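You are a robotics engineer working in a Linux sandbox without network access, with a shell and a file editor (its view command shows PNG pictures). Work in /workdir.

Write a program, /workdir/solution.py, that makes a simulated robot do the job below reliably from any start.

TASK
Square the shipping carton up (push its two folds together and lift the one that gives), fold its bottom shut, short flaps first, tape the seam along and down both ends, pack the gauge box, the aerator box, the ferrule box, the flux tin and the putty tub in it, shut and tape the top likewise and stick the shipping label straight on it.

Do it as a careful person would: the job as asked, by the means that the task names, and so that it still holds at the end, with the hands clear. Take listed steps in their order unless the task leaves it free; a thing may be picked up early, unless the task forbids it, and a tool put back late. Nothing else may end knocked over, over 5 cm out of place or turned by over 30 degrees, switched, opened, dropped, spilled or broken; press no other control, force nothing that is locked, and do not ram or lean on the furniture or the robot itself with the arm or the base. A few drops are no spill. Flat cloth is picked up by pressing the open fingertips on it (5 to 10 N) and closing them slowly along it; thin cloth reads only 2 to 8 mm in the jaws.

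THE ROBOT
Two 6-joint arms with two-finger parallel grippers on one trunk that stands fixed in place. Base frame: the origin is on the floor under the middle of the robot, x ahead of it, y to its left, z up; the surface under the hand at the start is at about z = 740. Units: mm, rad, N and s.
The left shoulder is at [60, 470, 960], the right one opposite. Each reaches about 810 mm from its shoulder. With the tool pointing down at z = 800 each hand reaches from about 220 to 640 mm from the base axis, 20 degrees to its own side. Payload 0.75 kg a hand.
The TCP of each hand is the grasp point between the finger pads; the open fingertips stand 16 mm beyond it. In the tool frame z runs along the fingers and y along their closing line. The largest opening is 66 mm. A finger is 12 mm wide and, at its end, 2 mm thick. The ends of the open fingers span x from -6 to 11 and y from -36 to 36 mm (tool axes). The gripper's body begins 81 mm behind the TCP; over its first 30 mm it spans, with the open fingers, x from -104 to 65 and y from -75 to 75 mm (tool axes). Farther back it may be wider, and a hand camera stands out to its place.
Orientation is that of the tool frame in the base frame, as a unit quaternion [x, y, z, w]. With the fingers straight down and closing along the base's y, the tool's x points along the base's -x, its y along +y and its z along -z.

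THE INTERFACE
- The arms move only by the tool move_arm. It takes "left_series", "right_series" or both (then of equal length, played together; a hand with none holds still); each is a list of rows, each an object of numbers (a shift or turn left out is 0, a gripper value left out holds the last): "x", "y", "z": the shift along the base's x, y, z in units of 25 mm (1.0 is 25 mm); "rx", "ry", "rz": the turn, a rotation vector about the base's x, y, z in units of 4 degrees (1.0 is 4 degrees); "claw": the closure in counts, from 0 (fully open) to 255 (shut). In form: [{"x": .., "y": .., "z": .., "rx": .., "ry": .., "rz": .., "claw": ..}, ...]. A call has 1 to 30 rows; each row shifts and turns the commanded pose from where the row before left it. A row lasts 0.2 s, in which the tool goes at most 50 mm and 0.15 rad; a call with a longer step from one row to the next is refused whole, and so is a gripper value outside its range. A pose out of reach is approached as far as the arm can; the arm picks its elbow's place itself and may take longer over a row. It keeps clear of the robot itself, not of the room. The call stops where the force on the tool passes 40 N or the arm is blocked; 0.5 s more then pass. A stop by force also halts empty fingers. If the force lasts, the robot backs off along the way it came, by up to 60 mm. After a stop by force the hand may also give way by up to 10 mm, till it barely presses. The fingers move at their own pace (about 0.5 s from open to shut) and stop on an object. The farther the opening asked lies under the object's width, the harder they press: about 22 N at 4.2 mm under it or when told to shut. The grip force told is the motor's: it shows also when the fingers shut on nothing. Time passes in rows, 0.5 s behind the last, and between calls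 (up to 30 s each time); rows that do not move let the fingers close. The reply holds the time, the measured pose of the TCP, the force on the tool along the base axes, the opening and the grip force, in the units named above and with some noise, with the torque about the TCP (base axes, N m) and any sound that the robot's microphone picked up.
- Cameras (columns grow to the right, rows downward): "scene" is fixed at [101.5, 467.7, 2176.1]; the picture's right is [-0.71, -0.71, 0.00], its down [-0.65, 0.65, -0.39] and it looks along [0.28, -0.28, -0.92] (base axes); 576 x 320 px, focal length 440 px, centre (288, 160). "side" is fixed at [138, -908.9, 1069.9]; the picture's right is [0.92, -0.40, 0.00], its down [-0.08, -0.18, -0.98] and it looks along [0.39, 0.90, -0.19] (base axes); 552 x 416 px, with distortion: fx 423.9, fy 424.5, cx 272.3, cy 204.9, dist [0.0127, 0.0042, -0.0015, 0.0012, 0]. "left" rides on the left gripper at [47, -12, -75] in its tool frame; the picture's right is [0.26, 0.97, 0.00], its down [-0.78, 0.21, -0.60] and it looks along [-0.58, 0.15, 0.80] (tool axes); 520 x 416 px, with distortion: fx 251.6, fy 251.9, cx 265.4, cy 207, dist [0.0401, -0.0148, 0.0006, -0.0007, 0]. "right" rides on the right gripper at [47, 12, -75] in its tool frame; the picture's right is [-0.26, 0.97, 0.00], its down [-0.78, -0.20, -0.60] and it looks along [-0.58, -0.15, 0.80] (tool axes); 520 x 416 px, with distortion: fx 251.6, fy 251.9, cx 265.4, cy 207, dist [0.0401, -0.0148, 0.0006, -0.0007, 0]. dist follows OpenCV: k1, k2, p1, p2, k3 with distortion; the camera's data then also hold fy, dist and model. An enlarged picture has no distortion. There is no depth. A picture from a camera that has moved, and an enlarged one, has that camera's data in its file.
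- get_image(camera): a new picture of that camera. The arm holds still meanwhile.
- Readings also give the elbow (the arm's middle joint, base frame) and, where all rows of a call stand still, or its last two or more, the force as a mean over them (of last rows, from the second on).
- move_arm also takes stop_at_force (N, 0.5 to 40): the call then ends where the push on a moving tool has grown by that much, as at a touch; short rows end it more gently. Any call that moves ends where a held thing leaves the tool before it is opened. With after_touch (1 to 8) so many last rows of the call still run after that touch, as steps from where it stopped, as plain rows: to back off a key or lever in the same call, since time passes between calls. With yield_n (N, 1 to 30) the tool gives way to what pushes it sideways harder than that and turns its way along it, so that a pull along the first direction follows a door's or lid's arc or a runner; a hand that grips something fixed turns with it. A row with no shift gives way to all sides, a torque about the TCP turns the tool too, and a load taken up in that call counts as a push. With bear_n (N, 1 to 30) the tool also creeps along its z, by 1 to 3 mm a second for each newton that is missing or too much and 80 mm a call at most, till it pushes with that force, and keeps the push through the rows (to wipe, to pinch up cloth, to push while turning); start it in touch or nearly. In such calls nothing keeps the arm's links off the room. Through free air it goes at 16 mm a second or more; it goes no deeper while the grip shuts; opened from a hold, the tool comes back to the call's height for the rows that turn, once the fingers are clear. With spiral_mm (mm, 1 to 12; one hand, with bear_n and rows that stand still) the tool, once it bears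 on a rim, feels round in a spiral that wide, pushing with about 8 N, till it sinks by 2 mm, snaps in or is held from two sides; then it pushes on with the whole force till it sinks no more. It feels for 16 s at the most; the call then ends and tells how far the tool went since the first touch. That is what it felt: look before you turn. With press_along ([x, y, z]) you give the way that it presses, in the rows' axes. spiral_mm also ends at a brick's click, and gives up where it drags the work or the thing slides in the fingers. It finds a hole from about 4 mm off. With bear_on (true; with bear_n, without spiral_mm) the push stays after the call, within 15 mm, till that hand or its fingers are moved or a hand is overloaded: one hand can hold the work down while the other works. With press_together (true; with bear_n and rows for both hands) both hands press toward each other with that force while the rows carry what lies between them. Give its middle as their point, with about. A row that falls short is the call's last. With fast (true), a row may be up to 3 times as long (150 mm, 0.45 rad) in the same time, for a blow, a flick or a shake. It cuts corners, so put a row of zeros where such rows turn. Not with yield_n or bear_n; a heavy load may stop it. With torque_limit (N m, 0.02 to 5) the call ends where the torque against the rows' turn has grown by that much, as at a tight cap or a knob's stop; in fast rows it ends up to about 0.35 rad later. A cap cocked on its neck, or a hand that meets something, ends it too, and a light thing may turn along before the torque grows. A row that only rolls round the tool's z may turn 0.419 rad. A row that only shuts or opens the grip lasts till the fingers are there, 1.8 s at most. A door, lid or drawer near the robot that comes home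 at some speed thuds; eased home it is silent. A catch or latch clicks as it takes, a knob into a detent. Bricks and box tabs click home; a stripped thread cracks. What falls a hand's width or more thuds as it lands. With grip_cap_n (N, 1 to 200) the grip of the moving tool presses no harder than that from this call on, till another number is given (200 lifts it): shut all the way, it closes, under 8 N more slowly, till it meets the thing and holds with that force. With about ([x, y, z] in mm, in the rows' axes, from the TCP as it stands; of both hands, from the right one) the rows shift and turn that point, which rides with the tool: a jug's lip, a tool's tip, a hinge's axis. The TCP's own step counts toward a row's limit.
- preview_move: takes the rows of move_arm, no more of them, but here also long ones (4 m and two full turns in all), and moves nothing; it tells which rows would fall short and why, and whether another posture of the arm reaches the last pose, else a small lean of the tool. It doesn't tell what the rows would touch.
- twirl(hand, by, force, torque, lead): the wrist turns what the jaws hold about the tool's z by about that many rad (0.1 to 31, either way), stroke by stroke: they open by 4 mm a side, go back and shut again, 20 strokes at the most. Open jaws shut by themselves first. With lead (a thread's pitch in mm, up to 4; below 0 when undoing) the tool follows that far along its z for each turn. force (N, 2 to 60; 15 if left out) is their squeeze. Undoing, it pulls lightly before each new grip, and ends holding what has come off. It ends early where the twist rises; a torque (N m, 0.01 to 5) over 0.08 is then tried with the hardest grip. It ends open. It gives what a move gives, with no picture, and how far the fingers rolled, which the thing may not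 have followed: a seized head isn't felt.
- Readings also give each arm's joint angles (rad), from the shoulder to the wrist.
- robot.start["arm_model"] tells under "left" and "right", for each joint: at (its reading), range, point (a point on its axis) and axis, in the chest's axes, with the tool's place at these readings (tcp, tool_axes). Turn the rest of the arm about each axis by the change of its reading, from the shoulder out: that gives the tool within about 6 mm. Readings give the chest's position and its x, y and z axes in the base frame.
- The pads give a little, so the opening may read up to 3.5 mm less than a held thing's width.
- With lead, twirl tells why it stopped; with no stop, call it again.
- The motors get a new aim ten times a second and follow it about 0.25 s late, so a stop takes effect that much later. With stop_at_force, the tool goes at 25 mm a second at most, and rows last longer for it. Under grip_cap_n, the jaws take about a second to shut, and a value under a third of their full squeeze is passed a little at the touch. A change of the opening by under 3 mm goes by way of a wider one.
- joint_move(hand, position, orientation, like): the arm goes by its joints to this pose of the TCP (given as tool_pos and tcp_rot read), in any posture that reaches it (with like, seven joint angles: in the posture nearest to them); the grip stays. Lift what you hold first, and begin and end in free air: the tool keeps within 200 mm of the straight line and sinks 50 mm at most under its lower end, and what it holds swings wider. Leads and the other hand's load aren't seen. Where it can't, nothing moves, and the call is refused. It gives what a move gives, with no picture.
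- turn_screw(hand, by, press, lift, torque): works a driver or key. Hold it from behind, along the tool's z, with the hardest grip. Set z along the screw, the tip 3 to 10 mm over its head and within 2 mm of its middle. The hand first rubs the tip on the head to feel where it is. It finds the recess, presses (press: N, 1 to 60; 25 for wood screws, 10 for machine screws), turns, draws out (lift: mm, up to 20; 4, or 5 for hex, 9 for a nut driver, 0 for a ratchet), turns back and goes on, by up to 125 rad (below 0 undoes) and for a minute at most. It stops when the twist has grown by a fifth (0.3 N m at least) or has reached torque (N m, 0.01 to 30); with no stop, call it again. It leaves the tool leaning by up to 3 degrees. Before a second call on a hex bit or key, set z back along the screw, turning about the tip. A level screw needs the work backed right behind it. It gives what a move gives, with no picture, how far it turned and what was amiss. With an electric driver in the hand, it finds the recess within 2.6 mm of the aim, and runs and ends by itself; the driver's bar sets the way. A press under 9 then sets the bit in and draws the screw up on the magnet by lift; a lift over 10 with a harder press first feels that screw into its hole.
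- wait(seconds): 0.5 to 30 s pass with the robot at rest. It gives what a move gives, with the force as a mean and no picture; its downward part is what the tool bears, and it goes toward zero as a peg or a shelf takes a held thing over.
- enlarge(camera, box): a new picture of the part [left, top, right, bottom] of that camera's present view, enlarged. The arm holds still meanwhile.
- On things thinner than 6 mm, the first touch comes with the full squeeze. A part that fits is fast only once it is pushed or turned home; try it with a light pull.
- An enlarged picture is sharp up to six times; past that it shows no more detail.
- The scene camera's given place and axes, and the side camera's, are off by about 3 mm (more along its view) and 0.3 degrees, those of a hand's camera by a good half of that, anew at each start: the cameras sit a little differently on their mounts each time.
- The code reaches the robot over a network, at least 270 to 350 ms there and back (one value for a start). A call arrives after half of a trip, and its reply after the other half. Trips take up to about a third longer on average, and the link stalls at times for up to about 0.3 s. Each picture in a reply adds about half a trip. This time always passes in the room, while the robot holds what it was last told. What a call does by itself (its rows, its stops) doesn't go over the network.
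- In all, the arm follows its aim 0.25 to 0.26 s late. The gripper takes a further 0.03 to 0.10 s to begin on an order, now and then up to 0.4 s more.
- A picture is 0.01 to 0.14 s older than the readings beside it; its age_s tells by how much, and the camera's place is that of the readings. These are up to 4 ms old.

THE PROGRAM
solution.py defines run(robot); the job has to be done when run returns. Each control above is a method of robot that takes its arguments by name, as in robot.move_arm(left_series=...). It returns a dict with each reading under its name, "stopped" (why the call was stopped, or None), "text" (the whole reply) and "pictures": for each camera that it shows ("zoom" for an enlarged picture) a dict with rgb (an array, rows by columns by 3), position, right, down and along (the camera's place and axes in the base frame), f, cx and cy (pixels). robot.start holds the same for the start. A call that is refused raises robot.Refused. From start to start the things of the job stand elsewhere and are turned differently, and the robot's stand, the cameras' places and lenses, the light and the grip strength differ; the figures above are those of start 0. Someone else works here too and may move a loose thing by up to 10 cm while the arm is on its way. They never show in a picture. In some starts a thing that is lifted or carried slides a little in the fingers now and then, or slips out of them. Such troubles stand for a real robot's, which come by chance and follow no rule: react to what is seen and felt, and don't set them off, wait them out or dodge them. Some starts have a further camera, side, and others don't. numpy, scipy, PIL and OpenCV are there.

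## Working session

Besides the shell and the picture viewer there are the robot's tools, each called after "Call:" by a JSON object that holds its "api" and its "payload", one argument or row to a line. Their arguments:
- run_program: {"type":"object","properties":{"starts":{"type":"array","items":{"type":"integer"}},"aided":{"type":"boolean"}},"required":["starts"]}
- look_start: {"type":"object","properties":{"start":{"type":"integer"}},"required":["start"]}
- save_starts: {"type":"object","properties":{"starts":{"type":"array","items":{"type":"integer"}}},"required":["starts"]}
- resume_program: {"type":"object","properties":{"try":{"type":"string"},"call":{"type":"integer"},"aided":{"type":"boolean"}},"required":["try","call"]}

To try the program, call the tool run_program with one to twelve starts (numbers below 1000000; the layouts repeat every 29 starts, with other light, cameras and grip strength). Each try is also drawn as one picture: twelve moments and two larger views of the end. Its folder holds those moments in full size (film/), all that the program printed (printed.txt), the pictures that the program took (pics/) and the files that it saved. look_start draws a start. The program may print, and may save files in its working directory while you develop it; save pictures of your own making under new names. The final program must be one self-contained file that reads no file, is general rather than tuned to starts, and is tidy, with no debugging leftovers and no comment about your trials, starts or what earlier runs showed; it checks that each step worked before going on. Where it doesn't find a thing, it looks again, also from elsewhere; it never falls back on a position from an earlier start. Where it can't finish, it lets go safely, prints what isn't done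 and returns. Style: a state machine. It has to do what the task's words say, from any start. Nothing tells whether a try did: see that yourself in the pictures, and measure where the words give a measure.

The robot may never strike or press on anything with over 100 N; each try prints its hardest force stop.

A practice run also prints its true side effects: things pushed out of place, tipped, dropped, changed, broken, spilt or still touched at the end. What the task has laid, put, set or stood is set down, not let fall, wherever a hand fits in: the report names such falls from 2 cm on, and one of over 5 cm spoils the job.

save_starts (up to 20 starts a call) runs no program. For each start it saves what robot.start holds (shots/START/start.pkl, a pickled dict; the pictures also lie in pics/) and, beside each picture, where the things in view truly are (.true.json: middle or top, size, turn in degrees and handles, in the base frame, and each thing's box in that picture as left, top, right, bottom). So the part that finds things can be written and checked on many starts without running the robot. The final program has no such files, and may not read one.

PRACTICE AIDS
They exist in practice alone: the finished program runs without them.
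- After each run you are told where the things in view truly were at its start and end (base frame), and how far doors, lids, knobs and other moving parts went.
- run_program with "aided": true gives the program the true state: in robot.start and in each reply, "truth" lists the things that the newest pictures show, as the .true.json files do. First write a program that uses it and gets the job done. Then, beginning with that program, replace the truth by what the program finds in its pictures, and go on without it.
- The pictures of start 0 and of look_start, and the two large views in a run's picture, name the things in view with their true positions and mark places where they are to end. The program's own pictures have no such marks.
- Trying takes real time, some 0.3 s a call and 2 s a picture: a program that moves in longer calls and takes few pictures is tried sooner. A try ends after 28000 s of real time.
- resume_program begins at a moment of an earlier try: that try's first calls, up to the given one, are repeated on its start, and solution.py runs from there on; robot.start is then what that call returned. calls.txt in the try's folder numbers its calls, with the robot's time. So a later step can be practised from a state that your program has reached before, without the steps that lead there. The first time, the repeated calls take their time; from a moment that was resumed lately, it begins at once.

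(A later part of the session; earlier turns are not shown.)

```bash
cd /workdir; cat fin/d_things.py fin/e_sight.py
```

```text
# ---------------------------------------------------------------- the things of the job

LONG, SHORT, FLAP, BOARD = 240.0, 170.0, 85.0, 3.5   # the carton's inner length and width, a flap's depth
LONG_WALL, SHORT_WALL = 101.0, 94.0                  # the walls' heights
END, SIDE = (LONG + BOARD) / 2, (SHORT + BOARD) / 2  # from the carton's middle to the hinges of its flaps
RIM_ON_FLAPS, RIM_ON_BOTTOM = TABLE + FLAP + LONG_WALL, TABLE + BOARD / 2 + LONG_WALL
LABEL, FEEDER = vec(114, 76, 0.4), vec(120, 118, 75)
SIGNBOARD = vec(193, 420, 265)
ROLL, ROLLER = vec(130, 26, 0), vec(235, -33.5, 0)   # from the middle of the gun's handle, which points along x
GUN_LEVEL = TABLE + 29
# Balls that fill the gun, from its roller.
GUN_BALLS = np.array([[0, 0, w, 13] for w in (-16, 0, 16)] + [[-30, 15, w, 18] for w in (-12, 12)]
                     + [[-105 + 28 * cos(a), 59.5 + 28 * sin(a), 0, 28] for a in range(0, 360, 45)]
                     + [[s, 33.5, 0, 16] for s in range(-290, -160, 30)], float)
CIRCLE = np.array([[cos(a), sin(a), z] for a in range(0, 360, 12) for z in (-1, 1)])

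Item = namedtuple('Item', 'colour size round')
ITEMS = {'gauge box': Item('green', vec(78, 54, 36), False), 'aerator box': Item('blue', vec(60, 45, 30), False),
         'ferrule box': Item('purple', vec(70, 40, 28), False), 'flux tin': Item('red', vec(54, 54, 24), True),
         'putty tub': Item('yellow', vec(54, 54, 38), True)}


class Frame:
    """A place with a heading: u runs along it, v to the left of it."""

    def __init__(self, origin, yaw):
        self.origin, self.yaw = np.asarray(origin, float), float(yaw)
        self.u, self.v = heading(yaw), heading(yaw + 90)

    def at(self, i, j, z=0.0):
        return self.origin + i * self.u + j * self.v + z * Z

    def of(self, p):
        return (p - self.origin) @ rot(Z, self.yaw)

    def toward(self, other, t):
        return Frame(self.origin + t * (other.origin - self.origin), self.yaw + t * wrap(other.yaw - self.yaw))

    def apart(self, other, lever=120):
        """By how much a point at the lever's end differs between two frames."""
        return norm(self.origin - other.origin) + lever * abs(math.radians(wrap(self.yaw - other.yaw)))

    def box(self, centre, size):
        return upright(self.at(*centre), self.yaw, size)


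# A shape turns numbers (x, y, heading, ...) into convex parts, each given by its corners.

def carton_parts(centre, a, w, t, skew, upper, lower):
    """Long walls along a and facing w, the short ones at the skew to them; t points to the upper flaps."""
    b, n = a * cos(skew) + w * sin(skew), w * cos(skew) - a * sin(skew)
    walls = [(-LONG / 2 * a, b, n, SHORT, SHORT_WALL), (LONG / 2 * a, b, -n, SHORT, SHORT_WALL),
             (-SHORT / 2 * b, a, -w, LONG, LONG_WALL), (SHORT / 2 * b, a, w, LONG, LONG_WALL)]
    parts = []
    for (middle, along, out, length, height), *bends in zip(walls, upper, lower):
        middle = centre + middle + BOARD / 2 * out
        parts.append(middle + CUBE @ [along * length / 2, out * BOARD / 2, t * height / 2])
        for way, bend in zip((t, -t), bends):
            d, m = way * cos(bend) - out * sin(bend), out * cos(bend) + way * sin(bend)
            parts.append(middle + way * height / 2 + d * FLAP / 2
                         + CUBE @ [along * (length / 2 - BOARD), d * FLAP / 2, m * BOARD / 2])
    return parts


def lying_carton(x):
    """x: the middle of the wall that it lies on, its heading, and how far it is opened."""
    at = Frame(level(x, TABLE + BOARD), x[2])
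    return carton_parts(at.at(SHORT / 2 * cos(x[3]), 0, SHORT / 2 * sin(x[3])), at.u, Z, at.v, x[3], [0] * 4, [0] * 4)


def standing_carton(rim):
    """x: its middle, its heading, its skew, and the bends of the upper flaps at -u, +u, -v and +v."""
    lower = [0 if rim == RIM_ON_FLAPS else 90] * 4
    return lambda x: carton_parts(level(x, rim - LONG_WALL / 2), heading(x[2]), heading(x[2] + 90), Z, x[3], x[4:], lower)


def solid(size, foot=TABLE, corners_of=CUBE):
    return lambda x: [level(x, foot + size[2] / 2) + (corners_of * size / 2) @ rot(Z, x[2]).T]


def gun_parts(handle, R):
    return [handle + (vec(8, 0, 0) + CUBE * (68, 11, 15)) @ R.T, handle + (ROLL + CIRCLE * (53.5, 53.5, 24)) @ R.T]


def lying_gun(x):
    return gun_parts(level(x, GUN_LEVEL), rot(Z, x[2]))


def signboard(x):
    """x: the middle of its foot and the way that it leans."""
    at = Frame(level(x, TABLE), x[2])
    return [np.array([at.at(k * SIGNBOARD[0], j * SIGNBOARD[1], k * SIGNBOARD[2]) for k in (0, 1) for j in (-0.5, 0.5)])]

# ---------------------------------------------------------------- finding shapes in pictures

# Hue and its leeway, and the saturations between which a pixel comes to count, all against the table's grey.
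COLOURS = {'brown': (63, 24, 0.12, 0.38), 'orange': (64, 12, 0.56, 0.72), 'red': (32, 14, 0.25, 0.6),
           'yellow': (78, 11, 0.5, 0.8), 'green': (162, 35, 0.12, 0.32), 'blue': (-115, 30, 0.16, 0.4),
           'purple': (-28, 30, 0.12, 0.3)}
UNSEEN = 0.35   # what a hidden pixel counts for in a search

Edges = namedtuple('Edges', 'a b t normal pixel')   # at t between two corners, the outline crosses this pixel
Fit = namedtuple('Fit', 'x match seen')             # the share of the visible outline that is met, the visible share


def ramp(value, low, high):
    return np.clip((value - low) / (high - low), 0, 1)


def tint(rgb):
    logs = np.log(rgb.astype(np.float32) + 6)
    return np.stack([logs[..., 0] - logs[..., 1], (logs[..., 0] + logs[..., 1]) / 2 - logs[..., 2]], -1)


class Picture:
    """A pinhole picture; the columns of its camera's R are right, down and along."""

    def __init__(self, data):
        self.rgb = np.ascontiguousarray(data['rgb'])
        left, _, right = np.linalg.svd(np.column_stack([data['right'], data['down'], data['along']]))
        self.camera = self.reported = Pose(np.array(data['position'], float), left @ right)
        self.f, self.centre = float(data['f']), vec(data['cx'], data['cy']) - 0.5
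        self.size = np.array(self.rgb.shape[1::-1])

    def pixel(self, points, camera=None):
        camera = camera or self.camera
        q = (points - camera.p) @ camera.R
        return q[..., :2] / np.maximum(q[..., 2:], 10) * self.f + self.centre

    def shows(self, pixels):
        return ((pixels >= 0) & (pixels <= self.size - 1)).all(-1)

    def scale(self, points):
        """Pixels to the millimetre at these points."""
        return self.f / np.maximum((points - self.camera.p) @ self.camera.R[:, 2], 30)

    def sample(self, image, pixels, outside=0.0):
        return cv2.remap(image, pixels.astype(np.float32), None, cv2.INTER_LINEAR, borderValue=outside)

    def table(self, middle, reach):
        """The colours of the table, or of what hides it, round a point."""
        steps = np.linspace(-reach, reach, 40)
        pixels = self.pixel(np.stack(np.meshgrid(middle[0] + steps, middle[1] + steps, [TABLE]), -1)[:, :, 0])
        return self.sample(self.rgb, pixels)[self.shows(pixels)]

    def grey(self, middle, reach):
        """The table's tint: the commonest among the lighter pixels that are not brown."""
        colours = self.table(middle, reach)
        tints = tint(colours[colours.min(1) > 45])
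        grey = np.median(tints[tints[:, 1] < np.percentile(tints[:, 1], 40)], 0)
        for _ in range(5):
            off = np.linalg.norm(tints - grey, axis=1)
            grey = tints[off <= max(0.06, off.min())].mean(0)
        return grey

    def develop(self, grey, middle, reach):
        """Works out hue, saturation and lightness against the table round a point."""
        smooth = cv2.GaussianBlur(self.rgb.astype(np.float32), (0, 0), 0.7)
        a, b = np.moveaxis(tint(smooth) - grey.astype(np.float32), -1, 0)
        self.hue, self.saturation = np.degrees(np.arctan2(b, a)), np.hypot(a, b)
        colours = self.table(middle, reach)
        plain = colours[(np.linalg.norm(tint(colours) - grey, axis=1) < 0.15) & (colours.min(1) > 35)]
        self.light = smooth.mean(2) / float(np.percentile(plain.mean(1), 60) if len(plain) > 40 else 105)
        self.dark = ((self.light < 0.56) & (self.saturation < 0.3) | (self.light < 0.17)).astype(np.float32)
        return self

    def share(self, *colours):
        """For each pixel, how far it is of one of the colours."""
        shares = []
        for colour in colours:
            if colour == 'white':
                shares.append(ramp(self.light, 1.2, 1.45) * ramp(self.saturation, 0.3, 0.2))
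            else:
                hue, leeway, low, high = COLOURS[colour]
                shares.append(ramp(self.saturation, low, high) * ramp(self.light, 0.1, 0.2)
                              * ramp(np.abs(wrap(self.hue - hue)), 1.3 * leeway, 0.7 * leeway))
        return np.minimum(sum(shares), 1).astype(np.float32)

    def cover(self, parts):
        return fill([self.pixel(part) for part in parts], self.size)


def fill(polygons, size):
    image = np.zeros(size[::-1], np.float32)
    for points in polygons:
        cv2.fillConvexPoly(image, cv2.convexHull(np.clip(points * 16, -1e6, 1e6).round().astype(np.int32)), 1, shift=4)
    return image


def search(picture, share, shape, x, reach, turns, cell):
    """The place and heading near x where the shape covers most of the colour and has least of it round about."""
    eye = picture.camera.p
    height = np.vstack(shape(x))[:, 2].mean()
    shadows = [[(eye[:2] - x[:2] + (part - eye)[:, :2] * (height - eye[2]) / (part[:, 2:] - eye[2])) / cell
                for part in shape(x + turn * np.eye(len(x))[2])] for turn in turns]
    n, m = int(np.abs(np.vstack(sum(shadows, []))).max()) + 7, (np.ones(2) * reach / cell).astype(int)
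    spans = [x[i] + cell * np.arange(-n - m[i], n + m[i] + 1) for i in (0, 1)]
    pixels = picture.pixel(np.stack(np.meshgrid(*spans, [height]), -1)[:, :, 0])
    plan, sure = picture.sample(np.maximum(share, UNSEEN * picture.dark), pixels, UNSEEN), picture.sample(share, pixels)
    best = None
    for turn, shadow in zip(turns, shadows):
        inside = fill([part + n for part in shadow], (2 * n + 1, 2 * n + 1))
        around = cv2.dilate(inside, np.ones((11, 11))) - inside
        marks = cv2.matchTemplate(plan, inside / inside.sum() - around / around.sum(), cv2.TM_CCORR)
        covered = cv2.matchTemplate(sure, inside / inside.sum(), cv2.TM_CCORR)
        marks = np.minimum(marks, 2 * covered)
        j, i = np.unravel_index(marks.argmax(), marks.shape)
        if best is None or marks[j, i] > best[0]:
            best = marks[j, i], x + np.r_[cell * (i - m[0]), cell * (j - m[1]), turn, np.zeros(len(x) - 3)]
    return best


def outline(picture, share, parts, reach):
    """Where the colour ends within reach of the parts' outline; how many points of it are in sight, and of how many."""
    points = np.vstack(parts)
    pixels, scale = picture.pixel(points), float(np.median(picture.scale(points)))
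    found, first = [], 0
    for part in parts:
        hull = first + cv2.convexHull(pixels[first:first + len(part)].astype(np.float32), returnPoints=False)[:, 0]
        for a, b in zip(hull, np.roll(hull, -1)):
            n = math.ceil(norm(points[a] - points[b]) / 4 - 0.3)
            found += [(a, b, (i + 0.5) / n) for i in range(n)]
        first += len(part)
    a, b, t = np.array(found).T
    a, b, t = a.astype(int), b.astype(int), t[:, None]
    middle, along = picture.pixel(points[a] * (1 - t) + points[b] * t), pixels[b] - pixels[a]
    normal = along[:, ::-1] * (1, -1) / (np.linalg.norm(along, axis=1, keepdims=True) + 1e-9)
    width, span = max(2, round(2 * scale)), max(2, round(reach * scale))
    free = picture.sample(picture.cover(parts), middle[:, None] + normal[:, None] * vec(2, 2 + width)[:, None]).max(1) < 0.2
    if not free.any():
        return Edges(a[free], b[free], t[free], normal[free], middle[free]), 0, 1
    a, b, t, middle, normal = a[free], b[free], t[free], middle[free], normal[free]
    lines = middle[:, None] + normal[:, None] * (np.arange(-span - width, span + width) + 0.5)[:, None]
    sums, dark = (np.pad(np.cumsum(values, 1), ((0, 0), (1, 0))) / width for values in
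                  (picture.sample(share, lines), np.maximum(picture.sample(picture.dark, lines), ~picture.shows(lines))))
    inner, outer = sums[:, width:-width] - sums[:, :-2 * width], sums[:, 2 * width:] - sums[:, width:-width]
    hidden = dark[:, 2 * width:] - dark[:, width:-width] > 0.4
    steps = np.where(hidden, 0, inner - outer)
    rows, k = np.arange(len(a)), (steps - 0.25 * np.abs(np.linspace(-1, 1, 2 * span + 1))).argmax(1)
    good = steps[rows, k] > 0.5
    offset = k - span + (inner + outer - 1)[rows, k] * width * 0.5
    edges = Edges(*(value[good] for value in (a, b, t, normal, middle + normal * offset[:, None])))
    return edges, int((good | ~hidden[:, span]).sum()), len(a)


def misfit(picture, edges, parts, camera=None):
    """By how many millimetres the parts' outline is off the edges."""
    points = np.vstack(parts)
    points = points[edges.a] * (1 - edges.t) + points[edges.b] * edges.t
    return ((picture.pixel(points, camera) - edges.pixel) * edges.normal).sum(1) / picture.scale(points)


def solve(errors, x, expected, spread, tolerance, rounds=3):
    """Robust least squares, with each number believed to lie within its spread of the expected value."""
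    for _ in range(rounds):
        error = errors(x)
        slopes = np.column_stack([errors(x + step) - error for step in np.diag(spread / 100)]) * 100
        weighted = slopes.T * (0.3 / (1 + (error / tolerance) ** 2))
        x = x - spread * np.linalg.solve(weighted @ slopes + np.eye(len(x)), weighted @ error + (x - expected) / spread)
    return x


def fit(picture, share, shape, x, spread, reaches=(10, 6, 4, 3), expected=None):
    """Draws a shape onto the edges of its colour."""
    expected, spread = x if expected is None else expected, np.array(spread, float)
    for reach in reaches:
        edges, visible, whole = outline(picture, share, shape(x), reach)
        if len(edges.a) < 6:
            return Fit(x, 0.0, 0.0)
        x = solve(lambda k: misfit(picture, edges, shape(k)), x, expected, spread, reach / 3)
    leeway = 1.5 + 0.5 / float(picture.scale(shape(x)[0][0]))
    return Fit(x, float((np.abs(misfit(picture, edges, shape(x))) < leeway).sum()) / visible, visible / whole)
```

```bash
cd /workdir; cat fin/k_tape.py fin/l_label.py fin/dev.py; cat vl.py t24.py mk2.sh last.sh
```

```text
# ---------------------------------------------------------------- taping

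class Taping:
    """The right hand runs the gun up one end, along the seam and down the other; the left holds the carton."""

    DIP, GRIP = 48, 40   # the fingers' slant to the handle, and their place on it

    def __init__(self, rig, eye):
        self.rig, self.eye, self.arm = rig, eye, rig.arm[RIGHT]
        self.home = None      # where the gun lay
        self.in_hand = None   # its axes in the tool's

    def grasps(self, gun, along):
        """Ways down to the handle and up again."""
        grasp = Pose(gun.at(along, 0, -2), aim(gun.u * cos(self.DIP) - Z * sin(self.DIP), x=gun.u), ZERO, OPEN)
        return [[shifted(grasp, 180 * Z + aside * gun.v), shifted(grasp, 75 * Z + 0.4 * aside * gun.v),
                 shifted(grasp, 45 * Z), grasp] for aside in (0, -40, 40, -80, 80)]

    def take(self):
        rig = self.rig
        for _ in range(4):
            gun = self.eye.gun()
            plans = self.grasps(gun, self.GRIP)
            i = rig.enter(RIGHT, *plans)
            rig.go(RIGHT, plans[i][1], step=20)
            seen = self.eye.gun(close=True)
            if seen.apart(gun) < 30:
                break
        else:
            raise Trouble('the tape gun does not keep its place')
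        self.home = self.home or seen
        high, low, over, grasp = self.grasps(seen, self.GRIP)[i]
        rig.go(RIGHT, over, step=15)
        rig.settle(RIGHT)
        rig.go(RIGHT, grasp, step=10)
        rig.settle(RIGHT)
        rig.grip({RIGHT: 0})
        if not 17 < self.arm.width < 28:
            rig.grip({RIGHT: OPEN})
            rig.go(RIGHT, over, high)
            raise Trouble('the fingers missed the handle of the tape gun')
        rig.room.pop('gun', None)
        self.arm.weight = 2.5
        rig.go(RIGHT, *[pose._replace(gap=None) for pose in (over, low, high)], step=15, still=3)
        self.measure()

    def measure(self):
        """Finds how the gun sits in the fingers."""
        if self.arm.width < 15:
            raise Trouble('the tape gun has left the fingers')
        self.arm.point, self.in_hand = self.eye.held_gun()
        self.arm.held = (np.column_stack([self.arm.point + GUN_BALLS[:, :3] @ self.in_hand.T, GUN_BALLS[:, 3]]),)

    def put_back(self):
        rig = self.rig
        self.measure()
        along = float((-self.arm.point @ self.in_hand + ROLLER)[0])
        plans = [[pose._replace(gap=None) for pose in plan] for plan in self.grasps(self.home, along)]
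        self.arm.point = TIP
        high, low, over, grasp = plans[rig.enter(RIGHT, *plans)]
        rig.go(RIGHT, low, over, step=15)
        rig.settle(RIGHT)
        self.arm.weight = 0.0
        rig.go(RIGHT, shifted(grasp, 1 * Z), step=6, still=1)
        rig.grip({RIGHT: OPEN})
        self.arm.let_go()
        rig.go(RIGHT, over, low, high, step=20)
        self.eye.gun()

    def roller(self, top, s, z, slant, along=0.0, down=0.0):
        """The pose with the roller s along the stroke and z over the carton's top, pushing as given."""
        nose = rot(top.v, slant) @ -Z
        R = np.column_stack([nose, np.cross(-top.v, nose), -top.v]) @ self.in_hand.T
        return touch(top.at(-s, 0, z), R, self.arm.point, -along * top.u - down * Z)

    def roll(self, top, steps):
        """Goes through the steps and makes up after each for what the roller is off along the free axes."""
        for free, *step in steps:
            self.rig.go(RIGHT, self.roller(top, *step), step=5, turn=3)
            miss = rot(Z, -top.yaw) @ self.arm.miss()
            self.rig.nudge(RIGHT, 0.7 * rot(Z, top.yaw) @ (miss * [axis in free for axis in 'uvz']))

    def holds(self, top):
        """The left hand on both flaps at the seam's end, on its way from there, and on the far flap's edge."""
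        seam = touch(top.at(-85, 0), lean(top.u, 45), (9, 0, 16), -14 * Z, OPEN)
        aside = touch(top.at(-15, 66), lean(heading(top.yaw - 55), 50) @ rot(Z, -90), TIP, -16 * Z, 0)
        return seam, [shifted(seam, 30 * Z), shifted(aside, 45 * Z - 30 * top.u), shifted(aside, 20 * Z)], aside

    def hold(self, top):
        rig = self.rig
        seam, between, aside = self.holds(top)
        rig.enter(LEFT, [shifted(seam, 100 * Z), seam, *between, aside])
        rig.go(LEFT, shifted(seam, 70 * Z))
        rig.settle(LEFT)
        rig.go(LEFT, shifted(seam, 27 * Z)._replace(push=-4 * Z), seam, step=8, still=1)

    def stroke(self, top):
        rig = self.rig
        start = [self.roller(top, *k) for k in ((-165, 50, -25), (-165, -30, -15), (-150, -44, -3))]
        rig.enter(RIGHT, start + [self.roller(top, *k) for k in ((-116, 12, -17), (146, 10, -50), (132, -42, -58))])
        rig.go(RIGHT, *start[1:], step=15)
        rig.settle(RIGHT, rounds=3)
        rig.heard.clear()
        self.roll(top, [('vz', -130, -40, -3, 4), ('vz', -130, -28, -5, 4),
                        ('vz', -130, -10, -9, 4), ('v', -127, 6, -15, 3, 2), ('v', -116, 12, -17, 2, 6),
                        ('uv', -80, 12, -18, 2, 7), ('uv', -50, 12, -20, 2, 7), ('uv', -25, 12, -22, 2, 7)])
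        _, between, aside = self.holds(top)
        rig.go(LEFT, *between, step=15)
        rig.settle(LEFT)
        rig.go(LEFT, aside, step=8, still=1)
        self.roll(top, [('uv', 20, 12, -28, 2, 7), ('uv', 65, 12, -34, 2, 7), ('uv', 105, 12, -40, 2, 7),
                        ('uv', 130, 12, -45, 2, 7), ('v', 146, 3, -52, 1, 4), ('v', 132, -3, -58, -3, 3),
                        ('v', 132, -18, -58, -4, 3), ('v', 132, -32, -58, -4, 3)])
        whole = 'rip' in rig.heard and 'snap' not in rig.heard
        self.roll(top, [('uvz', 175, -45, -50), ('uvz', 190, 0, -45)])
        rig.go(RIGHT, self.roller(top, 150, 70, -30), step=15)
        rig.go(RIGHT, shifted(self.roller(top, 60, 90, -30), -120 * top.v))
        rig.go(LEFT, shifted(aside, 40 * Z), shifted(aside, 120 * Z + 80 * top.v), step=20)
        return whole


# ---------------------------------------------------------------- the label

class Labelling:
    """The right hand takes the label by its free end, lays it on the near flap and rubs it down."""

    ACROSS = -40   # from the seam to the label's middle

    def __init__(self, rig, eye):
        self.rig, self.eye, self.arm = rig, eye, rig.arm[RIGHT]
        self.roll = None

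    def hand(self, frame, dip, roll):
        return lean(frame.u, dip) @ rot(Z, roll)

    def picks(self, label, roll):
        pinch = touch(label.at(-37, 0, 2), self.hand(label, 33, roll), gap=40)
        return [shifted(pinch, 70 * Z - 70 * label.u), shifted(pinch, 4 * Z - 35 * label.u), pinch,
                shifted(pinch, 15 * Z - 10 * label.u), shifted(pinch, 100 * Z - 100 * label.u)]

    def lays(self, top, roll):
        R = self.hand(top, 30, roll)
        arc = [touch(top.at(55 - 89 * cos(a), self.ACROSS, 89 * sin(a)), R) for a in (55, 45, 35, 25, 15, 6)]
        return [shifted(arc[0], 50 * Z), shifted(arc[0], 20 * Z), *arc]

    def take(self, top):
        rig, label = self.rig, self.eye.label()
        self.roll = max((90, -90), key=lambda k: min(rig.rate(RIGHT, self.picks(label, k))[0],
                                                     rig.rate(RIGHT, self.lays(top, k))[0]))
        rig.enter(RIGHT, self.picks(label, self.roll))
        _, before, pinch, up, away = self.picks(self.eye.label(close=True), self.roll)
        rig.go(RIGHT, before, step=15)
        rig.settle(RIGHT)
        rig.go(RIGHT, pinch, step=8)
        rig.settle(RIGHT)
        rig.grip({RIGHT: 0})
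        rig.go(RIGHT, up._replace(gap=None), step=4)
        rig.go(RIGHT, away._replace(gap=None), step=10)
        self.arm.held = (np.array([[0, 0, 50, 40]]),)

    def lay(self, top):
        rig = self.rig
        high, over, *arc = self.lays(top, self.roll)
        rig.enter(RIGHT, [high, over, *arc])
        rig.go(RIGHT, over, step=15)
        rig.settle(RIGHT, rounds=3)
        rig.follow({RIGHT: arc}, step=5)
        rig.go(RIGHT, shifted(arc[-1], 5 * Z)._replace(gap=12), still=2)
        rig.go(RIGHT, shifted(arc[-1], 5 * Z - 40 * top.u), shifted(arc[-1], 60 * Z - 50 * top.u), step=4)
        self.arm.let_go()

# ---------------------------------------------------------------- DEV
import pickle, traceback, sys, types
_m = sys.modules['_sol'] = types.ModuleType('_sol')
for _c in (Pose, Box, Frame): _c.__module__ = '_sol'; setattr(_m, _c.__name__, _c)
np.set_printoptions(suppress=True, linewidth=200, precision=2)
CAL15 = {'left': [-.2, -.4, .4, 1.4, -.2, 4.4, 0, -1.3, -.7, 3.8, 2, .8], 'right': [1.3, -.2, -.6, -2.2, -1.4, 2.9, 1.3, -.6, -.1, -4.1, -.1, -4.2]}
TRUTH = {}; COUNT = [0]; MARKS = {}; CAMS = {}
_call = Rig.call
def call(self, name, **k):
    COUNT[0] += 1; r = _call(self, name, **k)
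    for t in r.get('truth') or []: TRUTH[t['name']] = t
    if name == 'get_image': CAMS[k['camera']] = r['pictures'][k['camera']]
    s = f"== {COUNT[0]} {name} " + (str(len(next(iter(k.values())))) + ' ' + ''.join(h[0] for h in k) if name == 'move_arm' else k.get('camera', ''))
    if 'left_tool_pos' in r:
        s += f" t{r['t']}"
        for h, a in self.arm.items():
            if h + '_series' in k or k.get('hand') == h: s += f"\n   {h[0]} p{(a.pose().p + a.pose().R @ a.point).round()} miss{a.miss().round()} r{angle(a.pose().R, a.goal.R):.0f} trim{a.trim.round()} F{np.round(r[h + '_contact_force'])} push{a.goal.push.round()} w{a.width} q{a.joints}"
        s += ''.join('\n   !! ' + l[:200] for l in r['text'].split('\n') if l.startswith(('heard', 'stopped')) or 'reach' in l or 'body' in l)
    open('log.txt', 'a').write(s + '\n'); return r
Rig.call = call
def flaps():
    ab = lambda k: ''.join(w[0] for w in k.split()[2:4])
    return ' '.join(f"{ab(k)}={t['now']:.0f}" for k, t in sorted(TRUTH.items()) if 'now' in t and abs(t['now']) > .9 and ab(k) not in ('bw', 'rw')) + ' ' + str([TRUTH.get('shipping carton', {}).get(k) for k in ('centre', 'yaw', 'tilt')])
def note(*a): s = ' '.join(map(str, a)); print(f'[{COUNT[0]}]', s); open('log.txt', 'a').write('## ' + s + '\n')
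def peek(rig, P, w=200, cam='side'):
    if cam not in rig.robot.start.get('pictures', {cam: 0}) and cam not in CAMS and not RESUMED: cam = 'scene'; w = w * .6
    if cam not in CAMS: rig.call('get_image', camera=cam)
    c = CAMS[cam]; H, W = c['rgb'].shape[:2]; d = P - np.array(c['position']); x = c['cx'] + c['f'] * (d @ c['right']) / (d @ c['along']); y = c['cy'] + c['f'] * (d @ c['down']) / (d @ c['along']); hh = w * H / W
    x = min(max(x - w / 2, 0), W - w); y = min(max(y - hh / 2, 0), H - hh); rig.call('enlarge', camera=cam, box=[float(x), float(y), float(x + w), float(y + hh)]); note('peek', flaps())
RESUMED = False
class TrueEye:
    def __init__(self, rig): self.rig = rig
    def look(self, cam='scene'): self.rig.call('get_image', camera=cam)
    def gun(self, close=False):
        self.look(RIGHT if close else 'scene'); t = TRUTH['red tape gun']; f = Frame(t['handles'][0], t['yaw']); self.rig.room['gun'] = upright(t['centre'], t['yaw'], t['size']); note('gun', t['centre'], t['yaw']); return f
    def held_gun(self):
        self.look(RIGHT); t = TRUTH['red tape gun']; now = self.rig.arm[RIGHT].pose()
        if t['tilt'] > 40: return self.last
        G = rot(Z, t['yaw']) @ rot(Y, t['tilt']); self.last = now.R.T @ (np.array(t['centre']) + G @ vec(141.5, -50.5, 0) - now.p), now.R.T @ G; return self.last
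    def carton(self):
        self.look(); t = TRUTH['shipping carton']; f = Frame(t['centre'], wrap(t['yaw'], 180)); note('carton', flaps()); return Frame(f.at(0, 81.5, 50.5), f.yaw)
    def label(self, close=False):
        self.look(RIGHT if close else 'scene'); t = TRUTH['shipping label']; return Frame(t['centre'], wrap(t['yaw'] + 90, 180))
def mark(name, **state):
    if 'rig' in state: state['rig'].wait(.5)
    MARKS[name] = pickle.dumps({k: ({h: a.__dict__ for h, a in v.arm.items()}, v.room) if isinstance(v, Rig) else v for k, v in state.items()} | {'count': COUNT[0], 'truth': TRUTH}); pickle.dump(MARKS, open('marks.pkl', 'wb')); note('MARK', name)

def resume(robot, run, name):
    global RESUMED
    RESUMED = True; st = pickle.loads(pickle.load(open(f'/workdir/runs/{run}/marks.pkl', 'rb'))[name]); COUNT[0] = st.pop('count')
    if 'left_tool_pos' not in robot.start: robot.start = robot.wait(seconds=.5); COUNT[0] += 1
    rig = Rig(robot); arms, rig.room = st.pop('rig'); TRUTH.update(st.pop('truth'))
    for h, a in rig.arm.items(): a.__dict__.update(arms[h]); a.read(robot.start)
    return rig, st

OUT = []
_roll = Taping.roll
def roll(self, top, steps):
    for s in steps:
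        n = len(self.rig.heard); _roll(self, top, [s]); p = self.arm.pose(); OUT.append(' '.join(map(str, [*(top.of(p.p + p.R @ self.arm.point) * vec(-1, 1, 1)).round().astype(int), *self.rig.heard[n:]])).replace('snap', 'SNAP'))
Taping.roll = roll
import os; os.environ['OMP_NUM_THREADS']='1'; os.environ['OPENBLAS_NUM_THREADS']='1'
import glob as _g
exec(''.join(open(f).read() for f in sorted(_g.glob('/workdir/fin/[a-y]_*.py'))))
import json,glob,pickle,time,sys
from PIL import Image
np.set_printoptions(suppress=True, precision=1, linewidth=220)
def data(path):
    j=json.load(open(path.replace('.png','.json'))); j['rgb']=np.array(Image.open(path).convert('RGB'))
    if 'dist' in j and any(j['dist']): j['rgb']=cv2.undistort(j['rgb'],np.array([[j['f'],0,j['cx']-.5],[0,j['f'],j['cy']-.5],[0,0,1]]),np.array(j['dist']))
    return j
def truth(s):
    T={}
    for f in glob.glob(f'shots/{s}/pics/000_*.true.json'): T.update({t['name']:t for t in json.load(open(f))['things']})
    return T
def draw(im,pic,parts,k=1,col=(0,255,255)):
    m=fill([(pic.pixel(p)+.5)*k-.5 for p in parts],pic.size*k).astype(np.uint8); im[(m-cv2.erode(m,np.ones((3,3))))>0]=col
def tile(ims,cols,out='m.png'):
    h=max(i.shape[0] for i in ims); w=max(i.shape[1] for i in ims); rows=(len(ims)+cols-1)//cols
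    W=np.zeros((rows*h,cols*w,3),np.uint8)
    for k,i in enumerate(ims):
        if i.ndim==2: i=np.dstack([(i*255).astype(np.uint8)]*3)
        W[(k//cols)*h:(k//cols)*h+i.shape[0],(k%cols)*w:(k%cols)*w+i.shape[1]]=i
    Image.fromarray(W).save(out)
from vl import *
ims=[]
for s in range(29):
    T=truth(s); P=Picture(data(f'shots/{s}/pics/000_scene.png')); mid=vec(480,0,740); P.develop(P.grey(mid,300),mid,300); out=[]; im=cv2.resize(P.rgb,None,fx=2,fy=2); t0=time.time()
    def rep(n,mark,f,tr,per,shape):
        draw(im,P,shape(f.x),2); e='' if tr is None else f'{norm(f.x[:2]-tr[:2]):.0f},{wrap(f.x[2]-tr[2],per):.0f}'; out.append(f'{n} {mark:.2f} {f.match:.2f}/{f.seen:.1f} [{e}]')
    sh=P.share('brown'); m,x=search(P,sh,lying_carton,vec(450,0,-90,2),(200,300),range(-45,46,5),5); t=T['shipping carton']
    rep('C',m,fit(P,sh,lying_carton,x,(20,20,5,.1)),vec(*t['centre'][:2],t['yaw']),360,lying_carton)
    sh=P.share('orange','red'); m,x=search(P,sh,lying_gun,vec(400,-450,10),(250,250),range(-180,180,10),4); t=T.get('red tape gun')
    rep('G',m,fit(P,sh,lying_gun,x,(20,20,8)),t and vec(*t['handles'][0][:2],t['yaw']),360,lying_gun)
    L=solid(LABEL,TABLE+75); sh=cv2.morphologyEx(P.share('white'),cv2.MORPH_CLOSE,np.ones((3,3))); m,x=search(P,sh,L,vec(650,-400,0),(200,220),range(-48,49,8),3); t=T['shipping label']; d=P.dark; P.dark=d*0
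    rep('L',m,fit(P,sh,L,x,(20,20,8)),vec(*t['centre'][:2],t['yaw']+90),180,L); P.dark=d
    sh=P.share('white','brown'); m,x=search(P,sh,signboard,vec(700,0,0),(150,250),range(-32,33,8),6); f=fit(P,sh,signboard,x,(30,30,8),(16,10,6)); rep('S',m,f,None,1,signboard); out.append(str(f.x.round()))
    for n,it in ITEMS.items():
        S=solid(it.size,TABLE,CIRCLE if it.round else CUBE); m,x=search(P,P.share(it.colour),S,vec(500,150,0),(270,450),[0] if it.round else range(0,180,30),4)
        sh=P.share(it.colour,'white'); _,x=search(P,sh,S,x,24,[0] if it.round else range(0,180,10),2); t=T.get(n)
        f=fit(P,sh,S,x,(10,10,.01 if it.round else 8),(6,4,3)); draw(im,P,S(f.x),2); out.append(f'{n[:2]} {m:.2f} {f.match:.1f} '+('-' if not t else f"[{norm(f.x[:2]-t['centre'][:2]):.0f}{'' if it.round else ','+format(wrap(f.x[2]-t['yaw'],180),'.0f')}]"))
    print(s,' '.join(out)); ims.append(im)
print(time.time()-t0); tile([cv2.resize(ims[i],None,fx=.62,fy=.62,interpolation=cv2.INTER_AREA) for i in (1,10,14,17,19,24)],2)
#!/bin/bash
cd /workdir; cat fin/[a-y]_*.py fin/dev.py "$@" > solution.py; python3 -m py_compile solution.py
#!/bin/bash
# usage: last.sh cols scale [pattern]
cd /workdir; rm -f m.png; d=$(ls -d runs/* | tail -1); echo $d; date
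[ -z "$NOP" ] && cut -c1-230 $d/printed.txt
f=$(ls $d/pics/*.png | grep -v '/000_' | grep -E "${3:-.}" | tail -${4:-30}); echo $f | sed "s#$d/pics/##g"; python3 mont.py $1 $2 $f
```

```bash
cd /workdir; ls exp src; cat exp/sq2.py; echo -----; cat exp/e12.py; echo -----; cat exp/e13.py
```

```text
exp:
box2.py
e1.py
e10.py
e11.py
e12.py
e13.py
e14.py
e15.py
e16.py
e17.py
e18.py
e19.py
e2.py
e20.py
e21.py
e22.py
e23.py
e24.py
e25.py
e3.py
e4.py
e5.py
e6.py
e7.py
e8.py
e9.py
flip.py
gun.py
pack.py
sq.py
sq2.py
top.py

src:
base.py
cam.py
dev.py
kin.py
def theta(b): b.pic('scene'); b.carton(); return b.truth['shipping carton left wall']['now']
def spread(b, forces, top, hold, S=50):
    o, u, v = frame(b)
    RL = aim(-Z * sin(50) + u * cos(50), x=v)
    stop = lambda shift, F=(0, 0, 0), up=0: pt(o + (shift - 121) * u + (4 + up) * Z, RL, (5, 0, 16), F)
    def fold(th, r=170): return o + (120 + S) * u + 4 * Z + r * (u * cos(th) + Z * sin(th))
    RR = lambda el: aim(-Z * sin(el) - u * cos(el), x=u)
    push = lambda th, el, F=(0, 0, 0), out=0, r=170: pt(fold(th, r) + out * u + 4 * min(1, th / 40) * (u * sin(th) - Z * cos(th)), RR(el), (-4, 0, 10), F)
    b.enter('left', [up(stop(-10), 150), stop(0), stop(S)]); b.enter('right', [up(push(2, 60, out=15), 150), push(2, 60), push(2, 82), push(70, 45), push(100, 40)])
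    b.path({'left': [stop(-10, up=20)], 'right': [up(push(2, 60, out=15), 20)]}, claw={'left': 255}); b.settle()
    b.path({'left': [stop(-10, -2 * Z)], 'right': [up(push(2, 60, out=15), 1)]}, step=8, still=1)
    b.go('left', *stop(S, -2 * Z + 3 * u), step=10); b.go('left', *stop(S, -18 * Z + 10 * u), step=10, still=1)
    diag = lambda th, f: -f * unit((240 + 170 * cos(th)) * u + 170 * sin(th) * Z)
    for F in forces:
        b.path({'right': [push(2, 60, out=10), push(2, 60, -4 * u)]}, step=6, still=1)
        b.path({'right': [push(th, el, -f * F * u) for f, th, el in ((.7, 3, 62), (1, 4, 66), (1, 6, 72), (1, 8, 76), (.9, 12, 76))]}, step=5, turn=2, still=1); b.show(f'pushed{F}', ['right'])
        if theta(b) > 6: break
        b.go('right', *push(12, 76, out=15))
    A = [t for t in (18, 28, 38, 50, 62, 72, 80, 90, 100, 110) if t <= top]
    arc = lambda t: push(t, np.interp(t, [12, 38], [76, 45]), diag(t, np.interp(t, [18, 38, 70, 100], [6, 2, 3, 5])), r=np.interp(t, [30, 60], [170, 158]))
    b.path({'right': [arc(t) for t in A]}, step=10, still=1); b.show('arc', ['right']); b.zp('side', o + 45 * u + 70 * Z, 330); b.carton()
    if hold: b.call('wait', seconds=hold)
    b.path({'right': [push(t, 45, r=150) for t in np.linspace(top, 25, 6)[1:]] + [push(22, 45, r=190)], 'left': [stop(S, -4 * Z)]}, step=12)
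    b.path({'right': [up(push(22, 45, r=190), 120)], 'left': [stop(S - 15, up=20), stop(S - 40, up=150)]}); theta(b)
def flap(h, A, M, th, be, s=110, r=62, back=0, tool=None, tau=None):
    u, v, k = M.T; d = u * cos(th) + k * sin(th); n = (k * cos(th) - u * sin(th)) * SIGN[h]; tb = be if tool is None else tool
    fl = -1 if h == 'right' and tau is None else 1; tau = (17 if h == 'right' else 0) if tau is None else tau
    R = aim((v * cos(tb) - n * sin(tb)) * cos(tau) - d * sin(tau), x=-d * fl)
    return (A + (h == 'right') * 233 * u + s * d + 1.75 * n - 47.5 * v + r * (n * sin(be) - v * cos(be)) - back * R[:, 2], R)
def stand(b, C1, a1, over=138):
    th = b.truth['shipping carton left wall']['now']; o, u, v = frame(b); A = o - 116.5 * u + 3.5 * Z; M = np.column_stack([u, v, Z])
    look = lambda P, w=330: (b.zp('side', P, w), b.carton())
    da = math.degrees(math.atan2(np.cross(u, vec(cos(a1), sin(a1), 0))[2], u @ vec(cos(a1), sin(a1), 0)))
    def turned(h, k, th=None, lift=0, back=0):
        th = np.interp(k, [.3, .6, 1], [t1, max(t1, 70), 90]) if th is None else th
        N = rot(Z, da * k - max(0, th - 90) * .9) @ rot(u, -90 * k) @ M; c = (o + 81.5 * u * cos(t1)) * (1 - k) + C1 * k; c[2] = TABLE + lift + 136 * sin(90 * k) + 85 * cos(90 * k) * sin(th)
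        return flap(h, c - 116.5 * N[:, 0] - 81.5 * (N[:, 0] * cos(th) + N[:, 2] * sin(th)), N, th, 15 + 5 * k if h == 'left' else 15 - 5 * k, back=back)
    tilt = np.interp(th, [20, 60], [35, 15]); t1 = max(th, 62)
    first = lambda back: flap('left', A, M, th, 0, r=78, back=back, tool=tilt)
    rest = lambda h: [turned(h, k, lift=15) for k in (0, .3, .6, 1)] + [turned(h, 1, over, 15)]
    b.enter('left', [up(first(50), 100), first(50), first(0), flap('left', A, M, t1, 15)] + rest('left'))
    b.go('left', *first(45), claw={'left': 70}); b.settle(['left']); b.go('left', *first(0), step=8, still=1); b.show('in', ['left']); look(o - 100 * v + 50 * Z, 200)
    b.go('left', *flap('left', A, M, th, tilt * .6, tool=tilt, r=68), step=8); b.claw('left', 255); b.show('shut', ['left'])
    b.path({'left': [flap('left', A, M, t, np.interp(t, [th, t1 + .1], [tilt, 15]), r=66) for t in np.linspace(th, t1, 5)]}, step=12, still=1); b.show('raised', ['left']); look(o + 50 * Z)
    second = lambda back: flap('right', A, M, t1, 0, r=62, back=back, tool=15)
    b.enter('right', [up(second(70), 80), second(70), second(0)] + rest('right'))
    b.go('right', *second(60), claw={'right': 0}); b.settle(['right']); b.go('right', *second(0), step=10); b.go('right', *flap('right', A, M, t1, 15), claw={'right': 255}, step=5, still=2); b.show('both'); look(o + 50 * Z)
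    both = lambda *a, **k: {h: [turned(h, *a, **k)] for h in SIDES}
    b.path({h: [turned(h, k, lift=15) for k in (0, .15, .3, .5)] for h in SIDES}, step=15, turn=5); b.show('half'); look(C1 + 140 * Z)
    b.path({h: [turned(h, k, lift=15) for k in (.7, .85, 1)] for h in SIDES}, step=15, turn=5); b.show('hang'); look(C1 + 140 * Z)
    b.path({h: [turned(h, 1, t, 15) for t in np.linspace(90, over, 5)] for h in SIDES}, step=15, turn=5, still=2); b.show('over'); theta(b)
    b.path({h: [turned(h, 1, t, 15) for t in np.linspace(over, 90, 5)] for h in SIDES}, step=15, turn=5)
    b.path(both(1, lift=-2), step=5, still=1); b.path(both(1, lift=-2), claw={h: 100 for h in SIDES}, still=2); b.path(both(1, back=50), step=15); look(C1 + 140 * Z); b.mark('upright')

def place(b, C1, a1):
    C, u, v = box(b); th = b.truth['shipping carton left wall']['now']; da = math.degrees(math.atan2(np.cross(u, vec(cos(a1), sin(a1), 0))[2], u @ vec(cos(a1), sin(a1), 0)))
    def at(h, k, be, lift=0, back=0):
        uu = rot(Z, da * k) @ u; N = np.column_stack([uu, -Z, np.cross(Z, uu)]); t = th + (90 - th) * k; c = C + k * (C1 - C) * vec(1, 1, 0) + lift * Z
        return flap(h, c - 116.5 * uu - 81.5 * (uu * cos(t) + N[:, 2] * sin(t)), N, t, be, s=81.5, back=back, tau=-10)
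    b.path({h: [(vec(330, SIGN[h] * 280, 1080), b.goal[h][1])] for h in SIDES})
    for h in SIDES: b.enter(h, [(vec(330, SIGN[h] * 280, 1080), at(h, 0, 15)[1]), at(h, 0, 15, back=75), at(h, 0, 15), at(h, 1, 20)]); b.go(h, *at(h, 0, 15, back=75))
    b.path({h: [at(h, 0, 12, back=45)] for h in SIDES}, claw={h: 0 for h in SIDES}); b.settle(); b.path({h: [at(h, 0, 12)] for h in SIDES}, step=10); b.path({h: [at(h, 0, 12)] for h in SIDES}, claw={h: 255 for h in SIDES}, still=3); b.show('regrip')
    b.path({h: [at(h, 0, 15, 12), at(h, 1, 20, 12), at(h, 1, 20, -2)] for h in SIDES}, step=12, turn=4, still=1); b.path({h: [at(h, 1, 20, -2)] for h in SIDES}, claw={h: 50 for h in SIDES}, still=2)
    b.path({h: [at(h, 1, 20, back=50)] for h in SIDES}, step=15); b.zp('side', C1 + 140 * Z, 300); b.carton(); b.mark('placed')
-----
def ang(b, name): return b.truth[f'shipping carton {name} flap']['now']
def lean(d, e): return aim(d * cos(e) - Z * sin(e), x=-(d * sin(e) + Z * cos(e)))
def close(b, end='bottom'):
    C, u, v = box(b); O = vec(C[0], C[1], C[2] + 50.5); look = lambda: (b.zp('side', O, 200), b.carton()); see = lambda: (b.pic('scene'), b.carton())
    P = lambda i, j, z: O + i * u + j * v + z * Z
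    def L(d, j, z, g, F=0, e=45): return pt(P(d - 116.5, j, z), lean(u, e), (9, 0, 16), -F * Z) + (g,)
    def Rs(d, z, g=66): return pt(P(116.5 - d + g / 2, 33, z), lean(v, 65), (2, 0, 16)) + (g,)
    def Rl(j, z, F=0, i=35, e=45): return pt(P(i, j - 83, z), lean(v, e), (6, 0, 16), -F * Z) + (30,)
    arc = [(-18, 60), (-4, 60), (22, 54), (35, 33), (32, 10), (25, -6)]
    squeeze = [Rs(35, -33), Rs(19, -33, 21)]
    near = [Rl(-22, 60), Rl(-4, 60), Rl(22, 57), Rl(42, 43), Rl(52, 22), Rl(50, 3.5, 8)]
    far = [L(25, 83 - 33 - j, z, 66, F) for j, z, F in ((-25, 58, 0), (20, 58, 0), (42, 44, 0), (52, 22, 0), (50, 3.5, 10))]
    b.enter('left', [L(-70, 38, 130, 20), L(-18, 38, 60, 20), L(25, 38, -10, 20)] + far); b.enter('right', [Rs(-40, 150), Rs(-30, 60)] + squeeze + [Rs(35, 130), Rl(-30, 130)] + near)
    b.path({'left': [L(-40, 38, 60, 20), L(-18, 38, 60, 20)], 'right': [Rs(-40, 60), Rs(-28, 60)]}); b.settle()
    b.path({'left': [L(d, 38, z, 20) for d, z in arc], 'right': [Rs(d - 3 - 8 * max(0, z - 36) / 24, z) for d, z in arc]}, step=12, still=1); b.show('short'); look()
    b.path({'left': [L(22, 38, -12, 20, 10)]}, step=6)
    b.path({'right': squeeze[:1]}, step=8, still=1); b.show('deep'); see()
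    b.path({'right': squeeze[1:]}, step=2, still=2); b.show('squeeze', ['right']); look(); b.call('wait', seconds=15); b.carton()
    b.path({'right': [Rs(35, -33), Rs(35, 20), Rs(35, 125)]}, step=15); see()
    if ang(b, 'right ' + end) < 84 and not DRY: return False
    b.mark('shorts')
    b.path({'right': [Rl(-30, 125), near[0]]}); b.settle(['right'])
    b.path({'right': near[1:]}, step=8, still=1); b.show('near'); look()
    if ang(b, 'front ' + end) < 80 and not DRY: return False
    b.path({'left': [L(20, 38, 8, 20), L(-30, 38, 40, 20), L(-30, 75, 58, 66), far[0]]}, step=20)
    b.path({'left': far[1:]}, step=8, still=1); b.show('far'); look()
    if ang(b, 'back ' + end) < 80 and not DRY: return False
    b.path({'right': [Rl(40, 40), Rl(-60, 120)]}); see(); b.mark('hold'); return True
def run(robot):
    global RESUME
    RESUME = ('018_start15', 'placed') if not DRY else None; b = Bot(robot)
    try:
        if close(b): take_gun(b, 52); tape(b, -25)
    finally: b.save()
DRY = False
-----
def ang(b, name): return b.truth[f'shipping carton {name} flap']['now']
def lean(d, e): return aim(d * cos(e) - Z * sin(e), x=-(d * sin(e) + Z * cos(e)))
class Top:
    def __init__(s, b):
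        s.C, s.u, s.v = box(b); s.O = s.C + 50.5 * Z
    def P(s, i, j, z): return s.O + i * s.u + j * s.v + z * Z
def squeeze(b, gap, sg=-1):
    k = Top(b); u, v = k.u, k.v
    def Rs(d, z, g=66): return pt(k.P(sg * (116.5 - d + g / 2), 33, z), lean(v, 65), (2, 0, 16)) + (g,)
    b.path({'right': [Rs(35, 125), Rs(35, 40)]}); b.settle(['right']); b.path({'right': [Rs(35, -33)]}, step=10, still=1)
    b.path({'right': [Rs(gap - 2, -33, gap)]}, step=3, still=2); b.show('squeeze', ['right']); b.call('wait', seconds=12); b.pic('scene'); b.carton()
    b.path({'right': [Rs(35, -33), Rs(35, 20), Rs(35, 125)]}, step=15)
def longs(b, end='bottom'):
    k = Top(b); u, v = k.u, k.v; look = lambda: (b.zp('side', k.O, 200), b.carton())
    def at(h, a, r=60, F=0, out=0):
        i = -SIGN[h] * v; n = Z * sin(a) - i * cos(a); p = k.O - 83 * i + r * (Z * cos(a) + i * sin(a)) + (2 + out) * n
        if h == 'left': return pt(p - 45 * u + n * 8 * cos(a), lean(u, 45), (9 * sin(a), 0, 16), -F * n) + (0,)
        return pt(p - 55 * u, lean(v, 45), (6 * sin(a), 0, 16), -F * n) + (40,)
    b.path({h: [up(at(h, 0, out=20), 65), at(h, 0, out=20), at(h, 0, out=8)] for h in SIDES}); b.settle()
    b.path({h: [at(h, 0, F=2), at(h, 15, F=5), at(h, 30, F=6)] for h in SIDES}, step=8, still=3); b.show('long30'); look()
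    if min(ang(b, 'front ' + end), ang(b, 'back ' + end)) < 20 and not DRY:
        b.path({h: [at(h, 0, out=20), up(at(h, 0, out=20), 65)] for h in SIDES}, step=15); b.by('left', -150 * u); return False
    b.path({h: [at(h, a, r, F) for a, r, F in ((45, 60, 6), (60, 60, 6), (75, 58, 7), (90, 55, 9))] for h in SIDES}, step=8, still=1); b.show('long90'); look(); b.call('wait', seconds=12)
    b.path({h: [at(h, 70, F=3), at(h, 45), at(h, 35), up(at(h, 35), 50)] for h in SIDES}, step=12); b.by('right', -120 * v + 30 * Z); b.mark('long')
    k = Top(b); L = lambda z, F=0: pt(k.P(-85, 0, z), lean(u, 45), (9, 0, 16), -F * Z) + (66,)
    b.path({'left': [L(100), L(70)]}); b.settle(['left']); b.path({'left': [L(30, 4), L(3.5, 14)]}, step=8, still=1); b.show('hold', ['left']); look(); b.mark('hold')
    return min(ang(b, 'front ' + end), ang(b, 'back ' + end)) > 84
def run(robot):
    global RESUME
    RESUME = ('020_start15', 'shorts') if not DRY else None; b = Bot(robot)
    try:
        k = Top(b)
        if DRY: b.enter('left', [(k.P(-100, 38, 30), lean(k.u, 45))]); b.enter('right', [(k.P(100, 38, 130), lean(k.v, 65))])
        b.path({'left': [(k.P(-125, 38, 40), lean(k.u, 45)), (k.P(-230, 110, 110), lean(k.u, 45))]})
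        for gap in (40, 34, 29, 24, 20):
            squeeze(b, gap)
            if longs(b): take_gun(b, 52); tape(b, -25); break
            if 'long' in b.marks: break
    finally: b.save()
DRY = False
```

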